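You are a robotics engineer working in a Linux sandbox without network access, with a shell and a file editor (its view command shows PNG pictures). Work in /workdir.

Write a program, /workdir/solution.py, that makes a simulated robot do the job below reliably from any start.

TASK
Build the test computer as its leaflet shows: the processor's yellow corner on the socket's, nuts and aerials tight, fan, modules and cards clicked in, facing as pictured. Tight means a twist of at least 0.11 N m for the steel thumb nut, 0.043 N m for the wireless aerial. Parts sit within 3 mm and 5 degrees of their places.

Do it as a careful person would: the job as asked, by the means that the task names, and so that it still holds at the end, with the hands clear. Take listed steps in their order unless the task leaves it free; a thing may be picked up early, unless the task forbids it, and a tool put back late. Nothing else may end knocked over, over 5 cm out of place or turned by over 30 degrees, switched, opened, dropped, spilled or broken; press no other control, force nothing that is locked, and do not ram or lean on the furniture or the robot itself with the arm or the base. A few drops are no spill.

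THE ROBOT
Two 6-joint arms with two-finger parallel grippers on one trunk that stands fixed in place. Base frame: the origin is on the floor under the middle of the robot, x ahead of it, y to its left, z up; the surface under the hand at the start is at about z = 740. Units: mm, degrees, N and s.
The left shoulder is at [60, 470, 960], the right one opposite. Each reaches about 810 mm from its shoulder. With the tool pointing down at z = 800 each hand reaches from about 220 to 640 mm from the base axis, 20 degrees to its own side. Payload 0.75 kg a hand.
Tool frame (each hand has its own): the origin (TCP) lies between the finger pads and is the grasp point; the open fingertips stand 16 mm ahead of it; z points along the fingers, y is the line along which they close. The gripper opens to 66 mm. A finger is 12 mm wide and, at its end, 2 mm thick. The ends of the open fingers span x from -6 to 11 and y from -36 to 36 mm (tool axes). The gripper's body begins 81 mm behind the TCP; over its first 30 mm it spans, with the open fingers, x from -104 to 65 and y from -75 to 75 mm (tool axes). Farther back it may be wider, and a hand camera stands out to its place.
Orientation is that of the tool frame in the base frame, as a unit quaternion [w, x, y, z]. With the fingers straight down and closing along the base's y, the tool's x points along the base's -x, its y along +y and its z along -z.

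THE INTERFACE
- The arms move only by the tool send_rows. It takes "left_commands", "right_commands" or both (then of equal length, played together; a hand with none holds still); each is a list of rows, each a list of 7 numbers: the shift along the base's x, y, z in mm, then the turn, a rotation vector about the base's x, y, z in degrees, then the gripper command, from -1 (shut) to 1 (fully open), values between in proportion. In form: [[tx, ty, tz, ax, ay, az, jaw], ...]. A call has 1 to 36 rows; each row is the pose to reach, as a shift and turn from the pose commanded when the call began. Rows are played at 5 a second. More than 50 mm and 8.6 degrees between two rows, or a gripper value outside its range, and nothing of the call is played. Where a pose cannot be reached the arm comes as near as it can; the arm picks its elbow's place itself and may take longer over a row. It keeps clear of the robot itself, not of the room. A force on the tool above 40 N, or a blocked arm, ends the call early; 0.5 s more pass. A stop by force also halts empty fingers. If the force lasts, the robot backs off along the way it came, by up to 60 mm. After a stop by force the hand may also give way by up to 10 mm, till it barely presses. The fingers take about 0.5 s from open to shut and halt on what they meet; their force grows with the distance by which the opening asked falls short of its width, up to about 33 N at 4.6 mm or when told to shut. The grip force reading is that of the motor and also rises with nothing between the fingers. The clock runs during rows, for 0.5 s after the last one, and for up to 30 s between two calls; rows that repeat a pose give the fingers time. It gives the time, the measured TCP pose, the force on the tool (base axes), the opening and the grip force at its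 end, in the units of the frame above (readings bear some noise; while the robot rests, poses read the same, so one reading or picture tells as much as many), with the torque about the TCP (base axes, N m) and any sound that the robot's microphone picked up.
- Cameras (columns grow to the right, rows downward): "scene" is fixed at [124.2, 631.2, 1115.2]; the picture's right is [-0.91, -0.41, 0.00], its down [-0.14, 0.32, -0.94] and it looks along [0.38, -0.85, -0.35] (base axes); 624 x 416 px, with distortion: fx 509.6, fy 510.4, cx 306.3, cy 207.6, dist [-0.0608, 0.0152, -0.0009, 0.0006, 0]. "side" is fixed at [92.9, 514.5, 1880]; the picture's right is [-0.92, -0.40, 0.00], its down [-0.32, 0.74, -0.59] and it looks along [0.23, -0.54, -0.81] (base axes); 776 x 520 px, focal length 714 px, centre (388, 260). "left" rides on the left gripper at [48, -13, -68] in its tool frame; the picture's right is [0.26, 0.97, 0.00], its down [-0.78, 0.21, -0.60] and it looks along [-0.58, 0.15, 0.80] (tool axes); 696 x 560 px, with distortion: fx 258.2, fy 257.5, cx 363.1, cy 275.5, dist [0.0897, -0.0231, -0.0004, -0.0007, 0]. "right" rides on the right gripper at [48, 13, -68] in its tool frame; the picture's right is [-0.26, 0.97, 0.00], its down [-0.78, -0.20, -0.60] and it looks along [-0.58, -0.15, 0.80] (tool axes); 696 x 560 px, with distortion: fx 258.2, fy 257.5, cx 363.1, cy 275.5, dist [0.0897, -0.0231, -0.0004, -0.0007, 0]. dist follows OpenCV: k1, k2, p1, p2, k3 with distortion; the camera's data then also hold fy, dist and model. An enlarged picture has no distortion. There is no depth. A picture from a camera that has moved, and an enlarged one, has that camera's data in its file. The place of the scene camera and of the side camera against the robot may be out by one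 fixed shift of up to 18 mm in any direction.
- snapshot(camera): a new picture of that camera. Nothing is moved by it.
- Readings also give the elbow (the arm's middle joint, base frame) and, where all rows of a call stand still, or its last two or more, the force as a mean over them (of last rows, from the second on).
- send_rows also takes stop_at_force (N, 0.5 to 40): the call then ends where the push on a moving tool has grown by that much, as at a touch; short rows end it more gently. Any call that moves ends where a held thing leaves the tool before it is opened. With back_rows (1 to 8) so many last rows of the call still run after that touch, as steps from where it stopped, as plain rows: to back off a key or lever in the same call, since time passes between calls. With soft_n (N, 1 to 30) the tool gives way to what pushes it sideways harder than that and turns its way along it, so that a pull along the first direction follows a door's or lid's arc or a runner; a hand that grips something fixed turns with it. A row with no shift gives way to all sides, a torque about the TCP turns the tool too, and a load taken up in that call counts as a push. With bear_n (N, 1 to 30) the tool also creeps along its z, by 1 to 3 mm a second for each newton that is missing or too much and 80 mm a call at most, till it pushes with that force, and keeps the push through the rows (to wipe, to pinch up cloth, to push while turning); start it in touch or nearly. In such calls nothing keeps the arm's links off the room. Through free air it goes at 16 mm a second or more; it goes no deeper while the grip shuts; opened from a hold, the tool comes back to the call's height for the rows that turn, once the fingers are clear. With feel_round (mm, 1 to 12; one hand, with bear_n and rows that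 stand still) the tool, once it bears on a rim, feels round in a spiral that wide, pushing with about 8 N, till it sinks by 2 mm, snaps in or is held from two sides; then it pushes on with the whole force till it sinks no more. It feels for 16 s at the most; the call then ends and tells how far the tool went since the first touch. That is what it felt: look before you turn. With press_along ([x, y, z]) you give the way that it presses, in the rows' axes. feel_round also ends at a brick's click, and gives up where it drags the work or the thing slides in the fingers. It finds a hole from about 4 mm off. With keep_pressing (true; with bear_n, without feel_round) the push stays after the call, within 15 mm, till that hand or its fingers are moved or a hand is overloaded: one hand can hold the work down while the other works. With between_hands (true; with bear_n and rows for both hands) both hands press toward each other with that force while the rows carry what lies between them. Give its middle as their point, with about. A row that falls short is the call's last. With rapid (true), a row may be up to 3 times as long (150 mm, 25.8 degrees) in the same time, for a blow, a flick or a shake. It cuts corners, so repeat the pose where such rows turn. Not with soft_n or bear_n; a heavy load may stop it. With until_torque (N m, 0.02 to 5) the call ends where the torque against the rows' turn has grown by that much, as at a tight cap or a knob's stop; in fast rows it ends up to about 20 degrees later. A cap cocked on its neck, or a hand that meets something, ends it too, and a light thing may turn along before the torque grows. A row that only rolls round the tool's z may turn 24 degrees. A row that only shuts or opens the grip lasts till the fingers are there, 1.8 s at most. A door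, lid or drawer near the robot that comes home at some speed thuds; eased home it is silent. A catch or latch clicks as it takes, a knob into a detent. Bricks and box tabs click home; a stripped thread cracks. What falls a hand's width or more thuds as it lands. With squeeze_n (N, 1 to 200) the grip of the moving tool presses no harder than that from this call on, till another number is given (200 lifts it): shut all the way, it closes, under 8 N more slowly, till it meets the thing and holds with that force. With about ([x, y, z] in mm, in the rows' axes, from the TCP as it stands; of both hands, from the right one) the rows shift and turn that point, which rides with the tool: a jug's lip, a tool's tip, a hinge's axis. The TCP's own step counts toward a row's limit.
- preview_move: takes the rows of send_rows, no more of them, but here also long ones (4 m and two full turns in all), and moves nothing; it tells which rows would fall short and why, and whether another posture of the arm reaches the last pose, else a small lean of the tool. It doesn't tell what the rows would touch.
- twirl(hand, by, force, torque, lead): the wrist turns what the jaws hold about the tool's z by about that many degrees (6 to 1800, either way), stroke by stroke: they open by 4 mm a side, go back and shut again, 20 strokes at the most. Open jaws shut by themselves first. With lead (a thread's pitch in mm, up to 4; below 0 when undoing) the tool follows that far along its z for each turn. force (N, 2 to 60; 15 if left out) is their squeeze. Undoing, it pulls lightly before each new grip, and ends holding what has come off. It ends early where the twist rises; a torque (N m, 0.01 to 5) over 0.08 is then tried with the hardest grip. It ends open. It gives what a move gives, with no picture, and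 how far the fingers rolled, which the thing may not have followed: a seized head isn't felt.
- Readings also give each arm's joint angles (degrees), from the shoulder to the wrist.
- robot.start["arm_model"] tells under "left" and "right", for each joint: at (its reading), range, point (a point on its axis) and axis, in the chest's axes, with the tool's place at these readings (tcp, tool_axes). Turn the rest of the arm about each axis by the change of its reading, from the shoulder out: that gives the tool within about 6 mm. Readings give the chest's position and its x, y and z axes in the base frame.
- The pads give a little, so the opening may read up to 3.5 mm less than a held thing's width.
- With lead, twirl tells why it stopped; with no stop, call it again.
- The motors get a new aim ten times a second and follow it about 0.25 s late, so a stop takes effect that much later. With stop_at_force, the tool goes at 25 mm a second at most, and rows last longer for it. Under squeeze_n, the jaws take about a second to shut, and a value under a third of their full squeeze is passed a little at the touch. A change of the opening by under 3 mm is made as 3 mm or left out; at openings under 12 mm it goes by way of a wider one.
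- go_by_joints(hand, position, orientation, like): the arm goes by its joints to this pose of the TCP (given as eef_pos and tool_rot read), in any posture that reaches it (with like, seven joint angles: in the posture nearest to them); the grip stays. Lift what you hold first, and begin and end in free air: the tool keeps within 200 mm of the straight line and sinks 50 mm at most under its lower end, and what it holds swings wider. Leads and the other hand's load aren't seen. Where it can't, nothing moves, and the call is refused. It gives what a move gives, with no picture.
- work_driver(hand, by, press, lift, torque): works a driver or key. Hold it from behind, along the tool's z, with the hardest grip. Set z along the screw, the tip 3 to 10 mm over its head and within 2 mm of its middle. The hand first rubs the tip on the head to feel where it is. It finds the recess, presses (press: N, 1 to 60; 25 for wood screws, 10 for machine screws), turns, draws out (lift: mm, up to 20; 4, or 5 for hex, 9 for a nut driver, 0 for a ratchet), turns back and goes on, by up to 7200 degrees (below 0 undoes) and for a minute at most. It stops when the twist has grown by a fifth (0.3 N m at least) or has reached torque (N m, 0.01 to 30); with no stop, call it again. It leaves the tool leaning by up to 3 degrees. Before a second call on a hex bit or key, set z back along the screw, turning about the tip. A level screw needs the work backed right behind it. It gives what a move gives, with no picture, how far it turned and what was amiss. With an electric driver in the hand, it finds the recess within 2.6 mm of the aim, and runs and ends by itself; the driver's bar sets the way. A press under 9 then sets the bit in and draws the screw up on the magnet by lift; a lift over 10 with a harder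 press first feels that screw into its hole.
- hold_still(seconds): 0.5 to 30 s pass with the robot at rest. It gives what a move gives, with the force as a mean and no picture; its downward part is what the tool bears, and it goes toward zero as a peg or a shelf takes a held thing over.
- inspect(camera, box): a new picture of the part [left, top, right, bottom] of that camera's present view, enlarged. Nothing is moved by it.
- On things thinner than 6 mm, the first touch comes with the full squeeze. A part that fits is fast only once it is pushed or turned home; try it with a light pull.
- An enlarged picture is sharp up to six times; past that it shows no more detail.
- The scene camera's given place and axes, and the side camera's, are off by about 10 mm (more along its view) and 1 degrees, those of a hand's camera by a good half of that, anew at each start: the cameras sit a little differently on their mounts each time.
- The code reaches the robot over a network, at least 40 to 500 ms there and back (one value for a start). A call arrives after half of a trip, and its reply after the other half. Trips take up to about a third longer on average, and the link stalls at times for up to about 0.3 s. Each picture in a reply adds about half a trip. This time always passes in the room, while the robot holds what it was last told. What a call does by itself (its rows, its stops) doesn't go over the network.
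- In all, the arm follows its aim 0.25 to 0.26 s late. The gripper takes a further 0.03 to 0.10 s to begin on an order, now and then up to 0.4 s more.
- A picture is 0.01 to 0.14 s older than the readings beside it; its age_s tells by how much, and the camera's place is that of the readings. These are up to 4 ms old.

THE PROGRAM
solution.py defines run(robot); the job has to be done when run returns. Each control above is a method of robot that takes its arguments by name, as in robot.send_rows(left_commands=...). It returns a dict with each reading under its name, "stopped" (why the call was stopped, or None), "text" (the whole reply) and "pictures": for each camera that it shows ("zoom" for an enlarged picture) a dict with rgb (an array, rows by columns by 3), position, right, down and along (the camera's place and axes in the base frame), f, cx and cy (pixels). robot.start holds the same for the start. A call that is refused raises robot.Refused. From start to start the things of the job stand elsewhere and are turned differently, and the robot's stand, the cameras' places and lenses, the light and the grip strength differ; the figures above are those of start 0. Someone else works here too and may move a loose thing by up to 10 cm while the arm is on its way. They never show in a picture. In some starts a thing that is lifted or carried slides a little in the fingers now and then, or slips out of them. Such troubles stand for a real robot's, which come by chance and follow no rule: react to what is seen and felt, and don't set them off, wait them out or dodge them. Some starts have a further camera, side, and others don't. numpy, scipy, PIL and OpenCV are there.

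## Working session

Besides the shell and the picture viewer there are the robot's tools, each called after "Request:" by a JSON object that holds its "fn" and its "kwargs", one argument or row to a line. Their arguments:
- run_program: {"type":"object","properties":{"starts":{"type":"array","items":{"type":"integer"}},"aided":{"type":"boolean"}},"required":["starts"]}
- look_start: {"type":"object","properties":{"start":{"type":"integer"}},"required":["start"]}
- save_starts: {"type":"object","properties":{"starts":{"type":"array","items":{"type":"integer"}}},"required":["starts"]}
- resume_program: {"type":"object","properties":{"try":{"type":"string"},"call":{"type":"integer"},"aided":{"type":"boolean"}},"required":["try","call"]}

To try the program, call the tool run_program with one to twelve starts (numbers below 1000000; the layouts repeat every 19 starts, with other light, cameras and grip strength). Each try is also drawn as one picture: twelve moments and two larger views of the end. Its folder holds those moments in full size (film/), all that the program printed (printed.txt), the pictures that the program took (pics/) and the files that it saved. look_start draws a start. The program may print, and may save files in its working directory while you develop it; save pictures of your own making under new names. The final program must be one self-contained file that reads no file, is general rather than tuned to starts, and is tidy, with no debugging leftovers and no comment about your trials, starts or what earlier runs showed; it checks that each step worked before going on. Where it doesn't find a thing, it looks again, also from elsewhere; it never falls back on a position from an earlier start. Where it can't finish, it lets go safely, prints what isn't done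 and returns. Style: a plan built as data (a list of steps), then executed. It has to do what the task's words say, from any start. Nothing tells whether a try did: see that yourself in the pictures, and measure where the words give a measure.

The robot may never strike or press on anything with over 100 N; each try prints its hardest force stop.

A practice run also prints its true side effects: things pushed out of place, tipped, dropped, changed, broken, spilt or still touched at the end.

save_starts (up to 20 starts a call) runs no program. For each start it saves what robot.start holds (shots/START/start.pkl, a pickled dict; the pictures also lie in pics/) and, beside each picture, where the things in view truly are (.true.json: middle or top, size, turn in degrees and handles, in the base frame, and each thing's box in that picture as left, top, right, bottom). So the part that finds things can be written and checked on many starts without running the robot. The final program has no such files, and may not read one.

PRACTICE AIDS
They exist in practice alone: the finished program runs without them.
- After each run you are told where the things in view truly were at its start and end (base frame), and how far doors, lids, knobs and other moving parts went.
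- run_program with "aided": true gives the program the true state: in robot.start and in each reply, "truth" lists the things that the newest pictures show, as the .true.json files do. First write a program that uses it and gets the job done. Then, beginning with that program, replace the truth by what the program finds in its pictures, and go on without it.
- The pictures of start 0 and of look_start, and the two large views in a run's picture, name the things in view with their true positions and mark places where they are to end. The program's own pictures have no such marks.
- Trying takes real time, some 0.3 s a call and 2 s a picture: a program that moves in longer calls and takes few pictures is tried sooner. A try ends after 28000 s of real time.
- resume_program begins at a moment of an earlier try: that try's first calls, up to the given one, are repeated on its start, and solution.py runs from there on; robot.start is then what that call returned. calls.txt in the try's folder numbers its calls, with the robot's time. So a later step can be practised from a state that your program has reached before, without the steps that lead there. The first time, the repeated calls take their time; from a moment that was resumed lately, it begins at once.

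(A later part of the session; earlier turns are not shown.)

```bash
cd /workdir && cat src/j_arm.py; diff bak_src_7/q_build.py src/q_build.py; cat hooks.py
```

```text
from i_search import *


# ---------------------------------------------------------------- the arms

OFFSET, HAND = 59.55, 199.74
LIMITS = np.array([(-120, 120), (-70, 68.5), (23, 158), (-165, 165), (14, 121), (-165, 165)], float)
STIFFNESS = np.radians([60, 290, 220, 10, 37, 10])     # N m per degree
CALIBRATION_SPREAD = np.r_[[60] * 3, 1, 1, 20, [2] * 6, [0.2] * 3, [0.7] * 3, [0.15] * 3]


def chain(sign, joints):
    """The tool's pose in the robot's base frame, with a point on each joint's axis and those axes."""
    rotation, place = np.eye(3), np.array([60, -470 * sign, 960.0])
    points, axes = [], []
    for index, link in enumerate(((0, 0, 0), (OFFSET, 0, 300), (0, 0, 300), (0, 0, 0), (0, 0, 0), (0, 0, HAND))):
        axis = np.array((0, 1.0, 0) if index in (1, 2, 4) else (0, 0, sign))
        points.append(place)
        axes.append(rotation @ axis)
        rotation = rotation @ turn(axis * joints[index])
        place = place + rotation @ link
    return pose(place, rotation), np.array(points), np.array(axes)


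def unchain(sign, frames):
    """Joint angles for one or many tool poses in the robot's base frame; not a number where out of reach."""
    wrist = frames[..., :3, 3] - HAND * frames[..., :3, 2] - [60, -470 * sign, 960]
    upper, span = np.hypot(OFFSET, 300), norm(wrist, axis=-1)
    span = np.where((span < upper + 300) & (span > 10), span, np.nan)
    swing, bend = np.arctan2(wrist[..., 1], wrist[..., 0]), np.arctan2(OFFSET, 300)
    shoulder = np.arccos(wrist[..., 2] / span) - np.arccos((upper ** 2 + span ** 2 - 9e4) / (2 * upper * span)) - bend
    elbow = np.pi - np.arccos((upper ** 2 + 9e4 - span ** 2) / (600 * upper)) + bend
    cos, sin, pitch = np.cos(swing)[..., None], np.sin(swing)[..., None], (shoulder + elbow)[..., None]
    ahead, y = cos * frames[..., 0, :3] + sin * frames[..., 1, :3], cos * frames[..., 1, :3] - sin * frames[..., 0, :3]
    x = np.cos(pitch) * ahead - np.sin(pitch) * frames[..., 2, :3]
    z = np.sin(pitch) * ahead + np.cos(pitch) * frames[..., 2, :3]
    return np.degrees(np.stack([sign * swing, shoulder, elbow, sign * np.arctan2(y[..., 2], x[..., 2]),
                                np.arccos(np.clip(z[..., 2], -1, 1)), sign * np.arctan2(z[..., 1], -z[..., 0])], -1))


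def torques(points, axes, place, force):
    """The joint torques (N m) that a force at a place makes."""
    return (np.cross(place - points, force) * axes).sum(1) / 1000


def weight_torques(sign, joints):
    """The torques that the arm's own weight makes."""
    tool, points, axes = chain(sign, joints)
    links = ((7.85, (points[1] + points[2]) / 2, 2), (8.83, (points[2] + points[3]) / 2, 3),
             (8.83, points[3] + 100 * tool[:3, 2], 6))
    return sum(torques(points, axes, place, (0, 0, -weight)) * (np.arange(6) < count) for weight, place, count in links)


class Arm:
    """One arm: what it reads, what it was told, and how its readings relate to the world."""

    def __init__(self, side, reply):
        self.side, self.sign = side, 1 if side == "right" else -1
        s = self.sign
        self.mount = pose((48, 13 * s, -68), square(np.array(
            [(-0.2578 * s, 0.9662, 0), (-0.7749, -0.2066 * s, -0.5974), (-0.5772, -0.1542 * s, 0.8019)]).T))
        self.mount = nudged(self.mount, np.array([-0.4, -0.42 * s, 0.15, -0.01 * s, 0.045, -0.1 * s]))
        self.eye, self.mat = self.mount, None
        self.rough_base, self.errors, self.sightings = pose((0, 0, -TABLE)), np.zeros(21), []
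        self.local = np.eye(4)      # what the last picture showed to be amiss just here
        self.held, self.in_hand, self.grip, self.width, self.jaw = None, None, None, 0.0, OPEN
        self.hold_failed = False
        self.rest = np.array([5, -32, 118, 0, 85, 5.0])
        self.note(reply)
        self.start_afresh()

    def start_afresh(self):
        """Takes the pose that is read for the one that was asked."""
        self.aim, self.lean, self.trim = self.read, np.zeros(6), np.zeros(6)
        self.command = chain(self.sign, self.read + self.lag(self.read, self.lean))[0]

    def note(self, reply):
        w, x, y, z = reply[self.side + "_tool_rot"]
        frame = pose(reply[self.side + "_eef_pos"], Rotation.from_quat([x, y, z, w]).as_matrix())
        self.read = unchain(self.sign, frame)
        self.gap = reply[self.side + "_finger_gap"]

    @property
    def base(self):
        return self.local @ nudged(self.rough_base, self.errors[:6])

    @property
    def shoulder(self):
        return carry(self.base, [60, -470 * self.sign, 960])

    def bend(self, read):
        """By how much the joints truly differ from their readings."""
        load = weight_torques(self.sign, read)
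        return self.errors[6:12] + np.insert(self.errors[12:15], [0, 2, 3], 0) * load

    def tool_at(self, read):
        return self.base @ chain(self.sign, read + self.bend(read))[0] @ nudged(np.eye(4), self.errors[15:])

    @property
    def tool(self):
        return self.tool_at(self.read)

    def true_joints(self, frames):
        return unchain(self.sign, inverse(self.base) @ frames @ inverse(nudged(np.eye(4), self.errors[15:])))

    def margin(self, frames):
        """How many degrees the joints stay within their limits at one or many poses."""
        joints, errors = self.true_joints(frames), self.errors[6:12]
        low, high = LIMITS[:, 0] + np.maximum(errors, 0), LIMITS[:, 1] + np.minimum(errors, 0)
        return np.nan_to_num(np.minimum(joints - low, high - joints).min(-1), nan=-99)

    def read_for(self, frame):
        joints = self.true_joints(frame)
        return joints - self.bend(joints - self.errors[6:12]) if np.isfinite(joints).all() else joints

    def lag(self, read, lean):
        """How far the command has to lead each joint, against its sag and its friction on the side it leans to."""
        load = weight_torques(self.sign, read)
        friction = np.array([0.13, 0.1 * abs(load[1]), 0.3, 0.04, 0.08, 0.04])
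        return load * [0, -0.142, -0.105, -0.5, -0.37, 0] + lean * friction

    def correction(self, miss):
        """The change of the joints that makes up for a small miss, sparing those that have much friction."""
        tool, points, axes = chain(self.sign, self.read)
        slopes = np.c_[np.radians(np.cross(axes, tool[:3, 3] - points)), axes].T
        back = self.base[:3, :3].T
        weight = slopes.T @ trust(0.2, 0.4)
        return np.linalg.solve(weight @ slopes + np.diag(np.array([0.2, 0.4, 0.2, 1, 1, 1]) ** -2.0),
                               weight @ np.r_[back @ miss[:3], back @ miss[3:]])

    def learn(self, read, apparent, information):
        """Fits the arm's errors to all sightings of the mainboard, given where it has just seemed to lie."""
        tool = inverse(apparent) @ self.tool_at(read)
        scatter = np.linalg.inv(information) + scatter_about(tool[:3, 3], 0.35, 0.06)
        self.sightings.append((read, tool, np.linalg.inv(scatter)))
        for _ in range(3 if len(self.sightings) < 4 else 1):
            belief = np.diag(CALIBRATION_SPREAD ** -2.0)
            pull = -belief @ self.errors
            for joints, seen, weight in self.sightings[:12] + self.sightings[12:][-30:]:
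                slopes, miss = self._slopes(joints), offset(np.eye(4), self.tool_at(joints) @ inverse(seen))
                weight = weight / (1 + (len(self.sightings) > 3) * miss @ weight @ miss / 60)
                belief += slopes.T @ weight @ slopes
                pull -= slopes.T @ weight @ miss
            self.errors = self.errors + np.linalg.solve(belief, pull)

    def rebase(self, change):
        """Carries what is known of the arm over into a new frame of the world."""
        self.rough_base = nudged(change @ nudged(self.rough_base, self.errors[:6]), -self.errors[:6])
        self.sightings = [(read, change @ tool, weight) for read, tool, weight in self.sightings]

    def _slopes(self, read):
        """How the tool moves, as a shift and turn about the world's origin, with each of the errors."""
        base, load = self.base, weight_torques(self.sign, read)
        tool, points, axes = chain(self.sign, read + self.bend(read))
        tool, axes = base @ tool, axes @ base[:3, :3].T

        def turning(places, about):
            return np.c_[np.radians(np.cross(places, about)), about]
        joints = turning(carry(base, points), axes)
        return np.vstack([np.eye(3, 6), turning(base[:3, 3], np.eye(3)), joints, (joints * load[:, None])[[1, 2, 4]],
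                          np.c_[tool[:3, :3].T, np.zeros((3, 3))], turning(tool[:3, 3], tool[:3, :3].T)]).T

    def link_balls(self, read):
        """Balls along the upper arm and the forearm."""
        points = carry(self.base, chain(self.sign, read + self.errors[6:12])[1])
        return np.c_[np.vstack([np.linspace(points[1], points[2], 6), np.linspace(points[2], points[3], 7)[1:]]),
                     np.full(12, 45)]
22c22
<     catch: float = 0.0  # how far above its place it meets a catch that it has to be pushed past
---
>     clicks: bool = False
40,55d39
< def push_home(cell, part, place):
<     """Pushes a held part down harder and harder till it clicks, or stands on a rim; gives whether it clicked."""
<     arm, force, heights = part.holder, 0, []
<     for more in range(4, 37, 4):
<         heights.append(part.frame[2, 3] - place[2, 3])
<         gives_way = misfit(part, place, part.frame)[0] > 4 or heights[-1] < -4
<         if "snap" in cell.heard or gives_way or (force >= 16 and heights[-1] > max(heights[1] - 0.5, 3)):
<             break
<         tool = above(place, max(heights[-1] - 1, 0)) @ inverse(arm.in_hand)
<         cell.press(arm, [tool] * 4, place[:3, 3], [(force + more) / 2, more, more, more])
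<         force = more
<     tool = above(place, max(part.frame[2, 3] - place[2, 3], 0)) @ inverse(arm.in_hand)
<     cell.press(arm, [tool] * 4, place[:3, 3], force * np.array([0.6, 0.3, 0, 0]))
<     return "snap" in cell.heard
< 
< 
67c51
<     allowed = (4, 3, 8, 3.5) if step.catch else (2.2, 1.7, 4, 2.5)
---
>     allowed = (4, 3, 8, 3.5) if step.clicks else (2.2, 1.7, 4, 2.5)
104,106c88,91
<         cell.land(arm, above(place, step.mouth + 2.5) @ inverse(arm.in_hand), DOWN, (8, 4), carry(arm.in_hand, foot),
<                   (step.play, 2))
<         ease_down(cell, part, place, step.catch, 1 if step.catch and not attempt else 4)
---
>         at_mouth = above(place, step.mouth + (-1 if step.clicks else 2.5)) @ inverse(arm.in_hand)
>         cell.land(arm, at_mouth, DOWN, (8, 4), carry(arm.in_hand, foot), (step.play, 2))
>         if not step.clicks:
>             ease_down(cell, part, place, 0, 4)
109,110c94,96
<         if (height < step.mouth + 1 and aside < 3.5 and angle < 6 and push_home(cell, part, place)
<                 if step.catch else height < min(0.5 * step.mouth, 2)) or "snap" in cell.heard:
---
>         if step.clicks and height < step.mouth + 3 and aside < 2 + 0.5 * attempt and angle < 6:
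>             cell.feel_in(arm, 22 + 2 * attempt)
>         if "snap" in cell.heard or (not step.clicks and height < min(0.5 * step.mouth, 2)):
113,114c99
<         cell.line(arm, above(arm.tool, step.mouth + 14 - height), 5, relax=True)
<     arm.hold_failed = True
---
>         cell.line(arm, above(arm.tool, step.mouth + 14 - (part.frame - place)[2, 3]), 5, relax=True)
173c158
<         good[good] = arm.margin(seat @ poses[good]) > 2
---
>         good[good] = (arm.margin(seat @ poses[good]) > 2) & (arm.margin(backed(seat @ poses[good], 28)) > 0)
196c181
<     cell.go(cell.other(arm), cell.other(arm).rest)
---
>     cell.make_way(arm)
import pickle,time,os,io,traceback,glob
from PIL import Image
np.set_printoptions(precision=2,suppress=True,linewidth=200)
G=globals()
class Rec:
    def __init__(s,robot,n=0): s.r=robot;s.n=n;s.start=robot.start;s.Refused=robot.Refused;s.last=None;s.log=open('log.txt','a');s.t=0
    def __getattr__(s,name):
        def f(**k):
            s.n+=1;r=getattr(s.r,name)(**k)
            if 'left_eef_pos' in r: s.last=r;s.t=r.get('time_s',0)
            extra=[l for l in r['text'].split('\n') if not l.startswith(('left_','right_','time_s','chest')) and 'joints allow' not in l and 'stops so far' not in l and name not in('snapshot','inspect')]
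            if extra: say('   >>',name,' / '.join(extra)[:300])
            return r
        return f
REC=[None];ECHO=[False];import sys
def say(*a):
    t=f'[{REC[0].n}] '+' '.join(str(x) for x in a);ECHO[0] and sys.stdout.write(t+'\n');REC[0].log.write(t+'\n');REC[0].log.flush()
NAMED={k:v for k,v in G.items() if isinstance(v,(Kind,Shape,Thing))}
NAMED.update({k+'.shape':v.shape for k,v in list(NAMED.items()) if isinstance(v,Kind)})
IDS={id(v):k for k,v in NAMED.items()}
class Pk(pickle.Pickler):
    def persistent_id(s,o):
        if id(o) in IDS: return IDS[id(o)]
        if isinstance(o,Rec): return '@robot'
        if isinstance(o,type) and G.get(o.__name__) is o and o.__module__==Cell.__module__: return '#'+o.__name__
class Un(pickle.Unpickler):
    def persistent_load(s,k): return REC[0] if k=='@robot' else G[k[1:]] if k[0]=='#' else NAMED[k]
def checkpoint(cell,label):
    g=cell.__dict__.pop('grips',None)
    with open(f'ck_{REC[0].n:04d}_{label.replace(" ","_")}.pkl','wb') as f: Pk(f).dump((REC[0].n,cell))
    cell.grips=g
def begin(robot):
    REC[0]=Rec(robot)
    if RESUME:
        n,cell=Un(open(glob.glob('/workdir/runs/'+RESUME+'*')[0],'rb')).load();REC[0].n=n
        say('resumed; joint mismatch',[np.abs(a.read-Arm(a.side,robot.start).read).max().round(2) for a in cell.arms])
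    else:
        cell=Cell(REC[0]);cell.grips=all_grips();take_stock(cell);checkpoint(cell,'stock')
    for a in cell.arms: a.__dict__.setdefault('hold_failed',False)
    for t in cell.things: t.__dict__.setdefault("turned",0.)
    cell.grips=all_grips();return cell
def overlay(v,items,size=(330,264)):
    k=2;im=np.ascontiguousarray(cv2.resize((255*(v.rgb/255.)**(1/1.3)).astype(np.uint8),None,fx=k,fy=k,interpolation=cv2.INTER_CUBIC));U=[]
    for sh,X in items:
        u=(v.project(carry(X,sh.outline(carry(inverse(X),v.camera[:3,3]))[0]))+.5)*k-.5;U.append(u)
    u=np.clip(U[0],0,im.shape[1::-1]) if len(U[0]) else np.array([[0,0],im.shape[1::-1]]);c=(u.min(0)+u.max(0))/2;h=float(np.clip(max((u.max(0)-u.min(0))*[.5,.625])*1.35,60,im.shape[1]/2))
    im=cv2.resize(cv2.getRectSubPix(im,(int(2*h),int(1.6*h)),(float(c[0]),float(c[1]))),size,interpolation=cv2.INTER_AREA)
    for j,u in enumerate(U):
        for p in (u-c)*size[0]/int(2*h)+np.array(size)/2-.5:
            if np.abs(p).max()<2000: cv2.circle(im,(int(p[0]*16),int(p[1]*16)),12,((255,0,255),(0,255,0))[j>0],-1,cv2.LINE_AA,4)
    return im
def shot(label,views,items):
    os.makedirs('dbg',exist_ok=True);im=np.hstack([overlay(v,items) for v in views]);cv2.putText(im,f'{REC[0].n} {label}',(3,14),0,.45,(255,255,0),1)
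    Image.fromarray(im).save(f'dbg/{REC[0].n:04d}_{label.replace(" ","_")}.jpg',quality=88)
def pack(v): return None if v is None else dict(picture=v.picture,camera=v.camera,free=np.packbits(v.free>.5),doubt=v.doubt,mat=v.mat,close=pack(v.close),side=v.arm.side)
def keep(label,views,**k):
    if KEEP[0]: os.makedirs('dbg',exist_ok=True);pickle.dump(dict(views=[pack(v) for v in views],**k),open(f'dbg/{REC[0].n:04d}_{label.replace(" ","_")}.pkl','wb'))
KEEP=[True]
def wrap(name,owner=None):
    def deco(h):
        f=getattr(owner,name) if owner else G[name]
        def g(*a,**k): return h(f,*a,**k)
        setattr(owner,name,g) if owner else G.__setitem__(name,g)
    return deco
def tilt(X): return round(float(np.degrees(np.arccos(np.clip(X[2,2],-1,1)))),1)
@wrap('measure')
def _(f,cell,part,views,*a,**k):
    arm=part.holder;before=arm.in_hand;keep('hand',views,kind=part.name,tool=arm.tool,in_hand=before,grip=arm.grip,others=hiders(cell,part));r=f(cell,part,views,*a,**k)
    say('  measure',part.name,f'sup {r:.2f} gap {arm.gap:.1f}','change',offset(np.eye(4),inverse(PINCH)@arm.in_hand@inverse(before)@PINCH),'doubt',np.array([v.doubt for v in views]))
    shot('hand',[v.close or v for v in views],[(part.shape,part.frame)]);return r
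@wrap('find',Search)
def _(f,s,kind,*a,**k):
    q,X=f(s,kind,*a,**k)
    if X is not None and a:
        c=carry(X,kind.shape.middle);say('  find',kind.name,f'{q:.2f}',c,'tilt',tilt(X),'moved %.1f %.0f'%apart(X@pose(kind.shape.middle),a[0][0]@pose(kind.shape.middle)),'twins',np.array(s.weighed[-len(kind.twins):]))
        shot('find',[v.sharpest(c) for v in s.views],[(kind.shape,X)]);keep('find',s.views,kind=kind.name,hint=a[0][0],found=X,known=[(IDS.get(id(a)),b) for a,b in s.known])
    elif q<.33: say('  coarse',kind.name,f'{q:.2f}')
    return q,X
@wrap('solve',Transfer)
def _(f,T):
    T.links=None;t0=time.process_time();r=f(T);a,g,act,tg=r
    say('  plan',T.part.name,a.side,act,f'{time.process_time()-t0:.1f}s',f'{(T.start+T.end).min():.1f}' if not T.links else f'{T.links[0]:.1f} '+' '.join('LR'[l[0]]+':'+l[2] for l in T.links[1]));return r
FITS=[None]
@wrap('fit')
def _(f,*a,**k):
    r=f(*a,**k);FITS[0]=(a,r);return r
@wrap('take')
def _(f,cell,arm,part,grip,width,gap):
    X=part.frame;FITS[0]=None
    try: return f(cell,arm,part,grip,width,gap)
    finally:
        if FITS[0]:
            a,(Y,sup)=FITS[0];say('  take',part.name,arm.side,f'tilt {180-tilt(Y@grip):.0f} open {gap:.0f} sup {sup:.2f} refit',offset(X,Y),f'gap {arm.gap:.1f}/{width}','miss',offset(Y@grip,arm.tool));shot('take',a[2],[(part.shape,Y)])
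def part_of(cell,kind): return [t for t in cell.things if t.kind is kind and not t.fitted][0]
def state(cell,arm): 
    r=REC[0].last;return f"F {np.array(r.get(arm.side+'_mean force',r[arm.side+'_force']))} T {np.array(r[arm.side+'_torque'])}"
@wrap('jaws',Cell)
def _(f,cell,arm,gap,**k):
    r=f(cell,arm,gap,**k)
    if gap==0: say('  shut',arm.side,f'gap {arm.gap:.1f} force',r[arm.side+'_finger_force'])
    return r
@wrap('send',Cell)
def _(f,cell,arm,reads,*a,**k):
    before=arm.read;r=f(cell,arm,reads,*a,**k);moved=next((q for q in reads[::-1] if np.abs(q-reads[-1]).max()>1e-6),before)
    with open('moves.txt','a') as o: o.write(' '.join(f'{v:.3f}' for v in np.r_[REC[0].n,arm.sign,bool(k.get('relax')),k.get('loads') is not None,cell.grips[arm.held.kind].weight if arm.held else 0,before,arm.aim,unchain(arm.sign,arm.command),arm.read,arm.lean,arm.trim,reads[-1]-moved])+'\n')
    return r
@wrap('land',Cell)
def _(f,cell,arm,frame,*a,**k):
    n=REC[0].n;r=f(cell,arm,frame,*a,**k);say('  land',REC[0].n-n,'calls',offset(frame,arm.tool));return r
@wrap('press',Cell)
def _(f,cell,arm,frames,point,forces):
    cell.n_heard=len(cell.heard);r=f(cell,arm,frames,point,forces)
    if VERBOSE[0]: say('    press',len(frames),f'{np.max(forces):.0f}N',(arm.held.frame[:3,3]-point).round(1))
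    return r
VERBOSE=[True]
@wrap('seen_at')
def _(f,cell,part,place,*a):
    r=f(cell,part,place,*a);b=FITS[0][0];Y,s=r;say('  seat',part.name,f'{s:.2f}',offset(place,Y));shot('seat',b[2],[(part.shape,Y)]);return r
@wrap('follow_board',Cell)
def _(f,cell,A):
    r=f(cell,A)
    if r[0,3]: say('  board slid',offset(np.eye(4),A))
    return r
@wrap('weigh',Search)
def _(f,s,kind,*a):
    r=f(s,kind,*a);s.weighed=getattr(s,'weighed',[])+[r[0]];return r
@wrap('best_stroke')
def _(f,cell,part,*a):
    t0=time.process_time();r=f(cell,part,*a);say('  stroke',r[0].side,'spare',r[2],'len',len(r[3])*STROKE_STEP,'tilt',180-tilt(r[3][0]),r[3][0][:3,3],f'{time.process_time()-t0:.1f}s');return r
@wrap('set_in')
def _(f,cell,part,step):
    checkpoint(cell,'held '+part.name);say('  set_in',part.holder.side,'tilt',180-tilt(step.place@inverse(part.holder.in_hand)));return f(cell,part,step)
@wrap('tighten')
def _(f,cell,part,step):
    checkpoint(cell,'loose '+part.name);return f(cell,part,step)
QUICK=[False]
class Enough(Exception): pass
@wrap('send',Cell)
def _(f,cell,arm,reads,*a,**k):
    if 'until_torque' in k and QUICK[0]:
        cell.strokes+=1
        if cell.strokes>QUICK[0]: cell.quick_arm=arm;raise Enough
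    try: return f(cell,arm,reads,*a,**k)
    except Stopped as e:
        say('  stopped',e);raise
@wrap('tighten')
def _(f,cell,part,step):
    cell.strokes=0
    try: return f(cell,part,step)
    except Enough:
        arm=cell.quick_arm;cell.jaws(arm,arm.gap+12,squeeze_n=200);draw_back(cell,arm,part);seen_at(cell,part,part.frame,(arm,))
def dev_run(robot,steps=None,quick=0):
    QUICK[0]=quick;t0=time.time();cell=begin(robot);bad=[0];times=[f'stock {time.time()-t0:.0f}']
    def pr(*a):
        REC[0].log.write('!! '+' '.join(map(str,a))+'\n');REC[0].log.flush();sys.stdout.write(f'!! [{REC[0].n}] '+' '.join(map(str,a))[:200]+'\n');bad[0]+=1
        if bad[0]>4: raise Enough
    G['print']=pr
    for i in steps or range(len(PLAN)):
        if i in cell.__dict__.setdefault('did',set()): continue
        t0=time.time();say('STEP',i,PLAN[i].title,f'sim {REC[0].t:.0f}s');bad[0]=0
        try: carry_out(cell,PLAN[i]);cell.did.add(i);checkpoint(cell,f'done{i}');times.append(f'{i}:{time.time()-t0:.0f}')
        except (Enough,Setback): checkpoint(cell,f'failed{i}');times.append(f'{i}:FAILED');bad[0]=-99;withdraw(cell)
    withdraw(cell);sys.stdout.write(' '.join(times)+f' calls {REC[0].n} sim {REC[0].t:.0f}\n')
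@wrap('feel_in',Cell)
def _(f,cell,arm,force,**k):
    r=f(cell,arm,force,**k);say('    bear',force,k,arm.held.frame[:3,3].round(1));return r
@wrap('shove')
def _(f,cell,part):
    checkpoint(cell,'shove');m=part.middle;r=f(cell,part);say('  shoved',part.name,part.middle-m);return r
```

```bash
cd /workdir && cat src/m_grips.py src/o_plan.py
```

```text
from l_survey import *


# ---------------------------------------------------------------- ways to hold the parts

PAD = np.array([(x, 0, z) for z in (15.7, 14, 11, 7, 3) for x in (-1, 2, 5, 8)], float)
PAD_WEIGHTS = np.repeat([3, 3, 2, 1, 1], 4) / 40


def needed_room(balls):
    """How far each ball of a hand has to stay from things, in its tool frame."""
    return 0.3 + 0.04 * (TIP - balls[:, 2])


class Grips:
    """The ways to hold a kind of part: the tool's pose in the part's frame, the width, and how poor each grip is."""

    def __init__(self, kind, pinches, alike, weight, centre):
        self.kind, self.weight, self.centre = kind, weight, np.array(centre, float)
        self.alike = np.array([pose(rotation=rz(angle)) for angle in range(0, 360, alike)])
        rows = [row for pinch in pinches for row in self._pinches(*pinch)]
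        self.frames, self.widths, self.flaws, self.pushes = (np.array(column) for column in zip(*rows))

    def _pinches(self, solid, axis, spots, depths, flaw, pushes):
        """Grips across an axis of a solid, the fingertips so deep past each spot; pushes: how far off its middle."""
        shape, middle, half = self.kind.shape, solid[:3], solid[3:6]
        closing, width = np.eye(3)[axis], 2 * half[axis]
        face = np.where(closing, 99, half if not solid[6] else [3.6, 3.6, half[2]])
        balls = hand_balls(0, width + 6)
        balls, tips = balls[balls[:, 2] < -12], grid((-1.4, 8.4), (-width / 2 - 1, width / 2 + 1), (TIP,))
        for spot, depth, angle, side in itertools.product(spots, depths, range(0, 360, 10), (-1, 1)):
            along = turn(angle * closing) @ np.roll(closing, 1)
            axes = np.stack([np.cross(side * closing, along), side * closing, along], 1)
            frame = pose(np.insert(spot, axis, middle[axis]), axes) @ pose((-3.5, 0, depth - TIP))
            pad = carry(frame, PAD)
            cover = PAD_WEIGHTS * (np.abs(pad - middle) < face + 0.3).all(1)
            if cover.sum() < (0.3 if min(face) > 3.2 else 0.15):
                continue
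            touch = cover @ pad / cover.sum()
            if (depth_in(shape.solids, carry(frame, balls[:, :3])).min(1) < balls[:, 3] + 1).any():
                continue
            if depth_in(shape.solids, carry(frame, tips)).min() < 0.4:
                continue
            lever = norm(np.cross(touch - self.centre, closing))
            shown = norm(np.cross(shape.corners - shape.middle, axes @ unit([-3, 0, 5])), axis=1).max() / shape.radius
            yield (frame, width, flaw + 3 * (1 - cover.sum()) ** 2 + 0.06 * self.weight * lever + 10 * max(0.45 - shown, 0),
                   abs(touch[0]) <= pushes and along[2] < 0.2)

    def only(self, some):
        fewer = copy.copy(self)
        fewer.frames, fewer.widths, fewer.flaws, fewer.pushes = (
            column[some] for column in (self.frames, self.widths, self.flaws, self.pushes))
        return fewer

    def with_taken(self, frame, width):
        """These grips and, last, one that is already taken and cannot be chosen anew."""
        more = self.only(np.r_[:len(self.frames), np.argmin(norm((self.frames - frame)[:, :3] * [30, 30, 30, 1], axis=(1, 2)))])
        more.frames[-1], more.widths[-1], more.flaws[-1] = frame, width, np.inf
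        return more

    def shun(self, frame):
        """Makes the grips that are like one that has failed cost more."""
        unlike = norm((self.alike[:, None] @ self.frames - frame)[..., :3, :] * [15, 15, 15, 1], axis=(2, 3)).min(0)
        self.flaws = self.flaws + 4 * np.exp(-(unlike / 9) ** 2)

    def taken(self, some):
        return np.broadcast_to(np.isinf(self.flaws), some.shape)[some]


def grid(*axes):
    return np.array(list(itertools.product(*axes)), float)


def card_grips(kind, alike, weight, places, others=()):
    body = kind.shape.solids[0]
    top = kind.shape.high[2]
    faces = (body, 1, grid(places, (top - 10, top - 20)), (6,), 0, max(0.3 * body[3], 10))
    return Grips(kind, [faces, *others], alike, weight, body[:3])


def all_grips():
    def body(kind, index=0):
        return kind.shape.solids[index]
    whole_memory = box(0, 0, 126, 5, 0, 36)[0]
    return {grips.kind: grips for grips in (
        Grips(PROCESSOR, [(body(PROCESSOR), axis, [(0, 4)], (-2.5, -1.6, -0.7, 0.2, 1.1), 0, 99) for axis in (0, 1)],
              360, 0.2, (0, 0, 3)),
        Grips(SINK, [(body(SINK), 1, grid((-12, 0, 12), (9, 15)), (5,), 0, 99),
                     (body(SINK), 0, grid((-12, 0, 12), (15,)), (5,), 1, 99)], 180, 2.5, (0, 0, 9)),
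        Grips(NUT, [(body(NUT), 1, grid((0,), (10, 14, 18)), (3, 6), 0, 99),
                    (box(0, 0, 11, 11, 0, 23.7)[0], 2, grid((0,), (0,)), (3,), 2, 99)], 15, 0.3, (0, 0, 13)),
        Grips(FAN, [(body(FAN), 1, grid((-12, 0, 12), (8,)), (3, 5.5), 0, 99)], 90, 0.4, (0, 0, 7)),
        Grips(AERIAL, [(body(AERIAL), 1, grid((0,), (50, 70, 90)), (7,), 0.5, 99),
                       (box(0, 0, 14, 14, 0, 34)[0] + np.eye(7)[6], 1, grid((0,), (14, 26)), (7,), 0, 99)],
              15, 0.2, (0, 0, 45)),
        card_grips(MEMORY, 180, 0.3, (-56, -38, -18, 0, 18, 38, 56),
                   [(whole_memory, 2, grid((-45, -22, 0, 22, 45), (0,)), (2.5,), 2, -1)]),
        card_grips(YELLOW, 180, 0.3, (-16, 0, 16), [(body(YELLOW), 0, grid((0,), (16, 24, 32)), (2, 5), 0.5, -1),
                                                    (box(0, 0, 49, 14, 0, 40)[0], 2, grid((0,), (0,)), (3,), 2, -1)]),
        card_grips(ORANGE, 180, 0.2, (-5, 0, 5), [(body(ORANGE), 0, grid((0,), (20, 29, 38)), (1.5, 3.5), 0.5, -1),
                                                  (box(0, 0, 22, 9, 0, 46)[0], 2, grid((0,), (0,)), (2.5,), 2, -1)]),
        card_grips(GRAPHICS, 360, 1.5, (-60, -40, -20, 0, 20, 40, 60),
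                   [(body(GRAPHICS), 2, grid((-64, -52, 52, 64), (0,)), (4, 7), 1, -1)]),
        card_grips(SOUND, 360, 0.3, (-24, -10, 0, 10, 24), [(box(0, 0, 70, 9, 6, 50)[0], 2, grid((-24, 24), (0,)), (3,), 1, -1)]))}


def reach_costs(arm, place, grips, rise):
    """Tool poses for all grips on a part at a place, and how awkward each is for an arm, whatever is in the way.

    The arm also has to reach each pose raised by rise.
    """
    tools = place @ grips.alike[:, None] @ grips.frames
    costs = np.full(tools.shape[:2], np.inf)
    some = tools[..., 2, 2] < 0.1
    margin = np.minimum(arm.margin(tools[some]), arm.margin(pose((0, 0, rise)) @ tools[some])) + 1.2 * grips.taken(some)
    costs[some] = np.where(margin > 1.5, 3 * np.exp(-np.abs(margin) / 5) + 2.5 * (1 + tools[some][:, 2, 2]), np.inf)
    return costs, tools


def hold_costs(cell, arm, part, place, grips, rise=20):
    """For each grip, how awkward it is for an arm on a part at a place, with the best tool pose and opening for it."""
    reach, tools = reach_costs(arm, place, grips, rise)
    costs, gaps = np.full(reach.shape, np.inf), np.zeros(reach.shape)
    hopeful = np.isfinite(reach)
    hopeful[hopeful] = cell.room(carry_balls(tools[hopeful], np.vstack([BODY_BALLS, BODY_BALLS - [0, 0, 20, 0]])), [part]).min(1) > 0
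    for spare, price in ((20, 0), (11, 0.7), (6, 2)):
        for width in np.unique(grips.widths):
            some = hopeful & (grips.widths == width) & (costs > price + 1)
            if not some.any():
                continue
            gap = min(width + spare, OPEN)
            balls = np.vstack([hand_balls(arm.sign, gap), hand_balls(arm.sign, width)[:2 * len(FINGER_BALLS)]])
            slack = (cell.room(carry_balls(tools[some], balls), [part]) - needed_room(balls)).min(1) + grips.taken(some)
            cost = np.where(slack > -2.5, price + 3 * np.exp(-np.maximum(slack, -3) / 2) + 12 * (slack < 0), np.inf)
            gaps[some] = np.where(cost < costs[some], gap, gaps[some])
            costs[some] = np.minimum(costs[some], cost)
    costs += reach
    best = costs.argmin(0), np.arange(len(grips.frames))
    return costs[best], tools[best], gaps[best]
from n_scene import *


# ---------------------------------------------------------------- choosing the grips that bring a part to its place

PUT_DOWN, HAND_OVER = 7.0, 6.0      # what a change of grip costs


def free_map(cell, without):
    """How far each 5 mm square of the table lies from things and from edges."""
    free = np.zeros((181, 91), np.uint8)
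    free[5:-5, 5:-13] = 1
    for thing in cell.things:
        if thing.frame is None or thing in without or thing.name in ("deck", "leaflet"):
            continue
        for solid in thing.shape.solids:
            corners = carry(thing.frame, solid[:3] + solid[3:6] * grid((-1, 1), (-1, 1), (-1, 1)))
            outline = cv2.convexHull(map_cells(corners).astype(np.int32))
            if corners[:, 2].max() > MAT + 1 or thing.kind:
                cv2.fillConvexPoly(free, outline, 0)
            cv2.polylines(free, [outline], True, 0, 1 + int(max(corners[:, 2].max() - 60, 0) / 6))
    return 5 * cv2.distanceTransform(free, cv2.DIST_L2, 3)


def map_cells(points):
    return np.clip((points[..., :2] + [225, 450]) / 5 + 0.5, 0, [90, 180]).astype(int)


def stations(cell, part, without):
    """Poses in which a part can be put down for a while, within reach of both arms or near one of them."""
    shape, free = part.shape, free_map(cell, without)
    spots = grid(range(-190, 160, 10), range(-420, 421, 10), (0,))
    spots[:, 2] = MAT * (depth_in(TRAY.solids[:1], spots)[:, 0] < 0)
    distances = np.array([norm((spots - arm.shoulder)[:, :2], axis=1) for arm in cell.arms])
    strains = np.vstack([np.maximum(np.abs(distances - 440) - 40, 0), np.maximum(distances.max(0) - 520, 0)])
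    strains, places = strains + 3 * np.maximum(FRONT + 70 - spots[:, 0], 0), []
    for up in part.kind.stands:
        height = np.abs(up) @ (shape.high - shape.middle)
        for yaw in [0] if up in UP and part.kind.round else range(0, 360, 30):
            lying = pose((0, 0, height), rz(yaw) @ turn(90 * np.cross(up, UP[0]))) @ pose(-shape.middle)
            columns, rows = np.moveaxis(map_cells(spots[:, None] + carry(lying, shape.feet[:, :3])), -1, 0)
            room = free[rows, columns].min(1)
            worth = np.where(room > 7, np.minimum(room, 30 + 1.2 * height) - 0.3 * strains + 8 * cell.whims(len(room)), -np.inf)
            places += [shifted(lying, spots[index]) for index in set(worth.argmax(1)) if room[index] > 7]
    return places


def pair_costs(grips):
    """What it costs for two hands to hold a part by each two grips, and the turn of the second that does best."""
    hands = np.array([carry_balls(frame, coarse_hand(width + 10)) for frame, width in zip(grips.frames, grips.widths)])
    turns = grips.alike[::3] if grips.kind.round else grips.alike[:1]
    costs = np.full((len(turns), len(hands), len(hands)), np.inf)
    for cost, turning in zip(costs, turns):
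        others = carry_balls(turning, hands.reshape(-1, 4))
        for row, hand, frame in zip(cost, hands, grips.frames):
            room = (cdist(hand[:, :3], others[:, :3]) - hand[:, 3:] - others[:, 3]).min(0).reshape(len(hands), -1).min(1)
            alike = (turning @ grips.frames)[:, :3, 2] @ frame[:3, 2]
            row[:] = np.where((room > 3) & (alike < 0.6), HAND_OVER + 8 * np.exp(-np.abs(room) / 6) + alike ** 2, np.inf)
    return costs.min(0), turns[costs.argmin(0)]


def meeting(cell, part, frames, widths):
    """A pose of a part, low over the table, at which the left and the right hand can hold it by a grip each, or None."""
    backed = [frame @ np.array([pose((0, 0, -back)) for back in (0, 15, 30, 50)]) for frame in frames]
    hands = [hand_balls(arm.sign, min(width + 10, OPEN)) for arm, width in zip(cell.arms, widths)]
    if min(ball_gap(carry_balls(backed[one], hands[one]), carry_balls(frames[1 - one], hands[1 - one])).min()
           for one in (0, 1)) < 5.5:
        return None
    left, right = frames[0][:3, 2], frames[1][:3, 2]
    across = unit(right - left)
    below = unit(left + right + 0.01 * frames[0][:3, 0] - across * (across @ (0.01 * frames[0][:3, 0])))
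    upright = inverse(pose((frames[0][:3, 3] + frames[1][:3, 3]) / 2, np.c_[np.cross(below, across), across, -below]))
    middle = (cell.arms[0].shoulder + cell.arms[1].shoulder) / 2
    options = grid((-180, -120, -60), (-60, 0, 60), range(90, 260, 30), (-25, 0, 25), (-25, 0, 25), (-30, 0, 30, 60, 90))
    places = np.array([pose((x, middle[1] + y, z), rz(heading) @ rx(lean) @ ry(-tip)) @ upright
                       for x, y, z, heading, lean, tip in options])
    margin = np.min([arm.margin(places @ tool) for arm, tools in zip(cell.arms, backed) for tool in tools[::3]], 0)
    worth = np.minimum(margin, 20) - 0.15 * options[:, 2] - 20 * (options[:, 0] < FRONT + 50) + 5 * cell.whims(len(options))
    places = places[margin > 4][np.argsort(-worth[margin > 4])]
    balls = np.vstack([carry_balls(frame, coarse_hand(width + 10)) for frame, width in zip(frames, widths)]
                      + [part.shape.balls[::3]])
    free = cell.room(carry_balls(places, balls), [part]).min(1) > 22 if len(places) else np.zeros(0, bool)
    return places[free.argmax()] if free.any() else None


class Transfer:
    """The cheapest chain of grips that takes a part to a goal; without a goal, to any free spot."""

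    def __init__(self, cell, part, goal, pushed=False):
        self.cell, self.part, self.goal = cell, part, goal
        self.grips = cell.grips[part.kind]
        if part.holder:
            self.grips = self.grips.with_taken(inverse(part.holder.in_hand), part.holder.width)
        self.start, self.end = np.full((2, 2, len(self.grips.frames)), np.inf)
        if part.holder:
            self.start[cell.arms.index(part.holder), -1] = 0
        else:
            self.start = self.costs_at(part.frame) + self.grips.flaws
        if goal is not None:
            self.end = self.costs_at(goal) + np.where(pushed & ~self.grips.pushes, 2 * HAND_OVER, 0)
        if part.holder and part.holder.hold_failed:
            self.end[:, -1] += 4 * PUT_DOWN

    def costs_at(self, place):
        return np.array([hold_costs(self.cell, arm, self.part, place, self.grips)[0] for arm in self.cell.arms])

    def keep_some_grips(self):
        """Goes on with the grips that suit the start or the end best, and an even share of the others."""
        count = len(self.grips.frames)
        some = set(pick_some(130, count)) | {count - 1}
        for costs in (*self.start, *(self.end + self.grips.flaws)):
            order = np.argsort(costs)[:np.isfinite(costs).sum()]
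            some |= set(order[:25]) | set(order[pick_some(45, len(order))])
        some = sorted(some)
        self.grips, self.start, self.end = self.grips.only(some), self.start[:, some], self.end[:, some]

    def chain(self, tables, pairs):
        """The cheapest way as a cost and a list of (side, grip, what follows, where or to which grip)."""
        values = [self.end if self.goal is not None else tables.min(0, initial=np.inf)]
        for _ in range(3):
            anew = values[-1] + self.grips.flaws
            waiting = PUT_DOWN + (tables + anew).min((1, 2), initial=np.inf)
            values.append(np.min([values[0], (tables + waiting[:, None, None]).min(0, initial=np.inf),
                                  (pairs + anew[::-1, None]).min(2)], 0))
        side, grip = np.unravel_index((self.start + values[-1]).argmin(), self.start.shape)
        cost, links = self.start[side, grip] + values[-1][side, grip], []
        while np.isfinite(cost) and values[-1][side, grip] < values[0][side, grip]:
            value, anew = values.pop()[side, grip], values[-1] + self.grips.flaws
            takers = pairs[grip] + anew[1 - side]
            if takers.min() <= value + 1e-6:
                links.append((side, grip, "hand over", takers.argmin()))
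                side, grip = 1 - side, takers.argmin()
            else:
                totals = tables[:, side, grip, None, None] + tables + anew
                station, *taker = np.unravel_index(totals.argmin(), totals.shape)
                links.append((side, grip, "put down", station))
                side, grip = taker
        last = ("set in", None) if self.goal is not None else ("put down", tables[:, side, grip].argmin() if len(tables) else 0)
        return cost, links + [(side, grip, *last)]

    def solve(self):
        """The first grip, what follows on it, and for that the place, or the other hand's grip and the meeting."""
        cell, part = self.cell, self.part
        direct = self.start + self.end
        if direct.min() < min(self.start.min() + (self.end + self.grips.flaws).min() + HAND_OVER, 1e9) + 3 * bool(part.holder):
            side, grip = np.unravel_index(direct.argmin(), direct.shape)
            return cell.arms[side], self.grips.only([grip]), "set in", self.goal
        if not np.isfinite(self.start).any() or not (self.goal is None or np.isfinite(self.end).any()):
            raise NoRoom(f"there is no room to hold the {part.name}")
        self.keep_some_grips()
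        places = stations(cell, part, [part] * (self.goal is not None or part.holder is not None))
        tables = np.array([[rough_costs(arm, place, self.grips) for arm in cell.arms] for place in places])
        tables = tables.reshape(-1, *self.start.shape)
        (pairs, turns), checked, meetings = pair_costs(self.grips), set(), {}
        for _ in range(80):
            cost, links = self.chain(tables, pairs)
            if not np.isfinite(cost):
                break
            sound = True
            for side, grip, action, detail in links:
                if action == "put down" and detail not in checked:
                    checked.add(detail)
                    tables[detail], sound = self.costs_at(places[detail]), False
                if action == "hand over":
                    frames = [self.grips.frames[grip], turns[grip, detail] @ self.grips.frames[detail]]
                    order = slice(None, None, 1 - 2 * side)
                    place = meeting(cell, part, frames[order], self.grips.widths[[grip, detail]][order])
                    meetings[grip, detail] = frames[1], self.grips.widths[detail], place
                    if place is None:
                        pairs[grip, detail], sound = np.inf, False
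            if sound:
                side, grip, action, detail = links[0]
                self.links = cost, links
                target = self.goal if action == "set in" else places[detail] if action == "put down" else meetings[grip, detail]
                return cell.arms[side], self.grips.only([grip]), action, target
        raise NoRoom(f"no chain of grips takes the {part.name} to its place")


def rough_costs(arm, place, grips):
    """The least that each grip may cost on a part that lies free at a place."""
    costs, tools = reach_costs(arm, place, grips, 20)
    level = carry(place, grips.kind.shape.feet[:, :3])[:, 2].min()
    some = np.isfinite(costs)
    balls = carry_balls(tools[some], np.vstack([BODY_BALLS, [(56, 0, -86, 22)]]))
    costs[some] += np.where((balls[..., 2] - balls[..., 3]).min(1) > level + 4, 0.7, np.inf)
    return costs.min(0)
```

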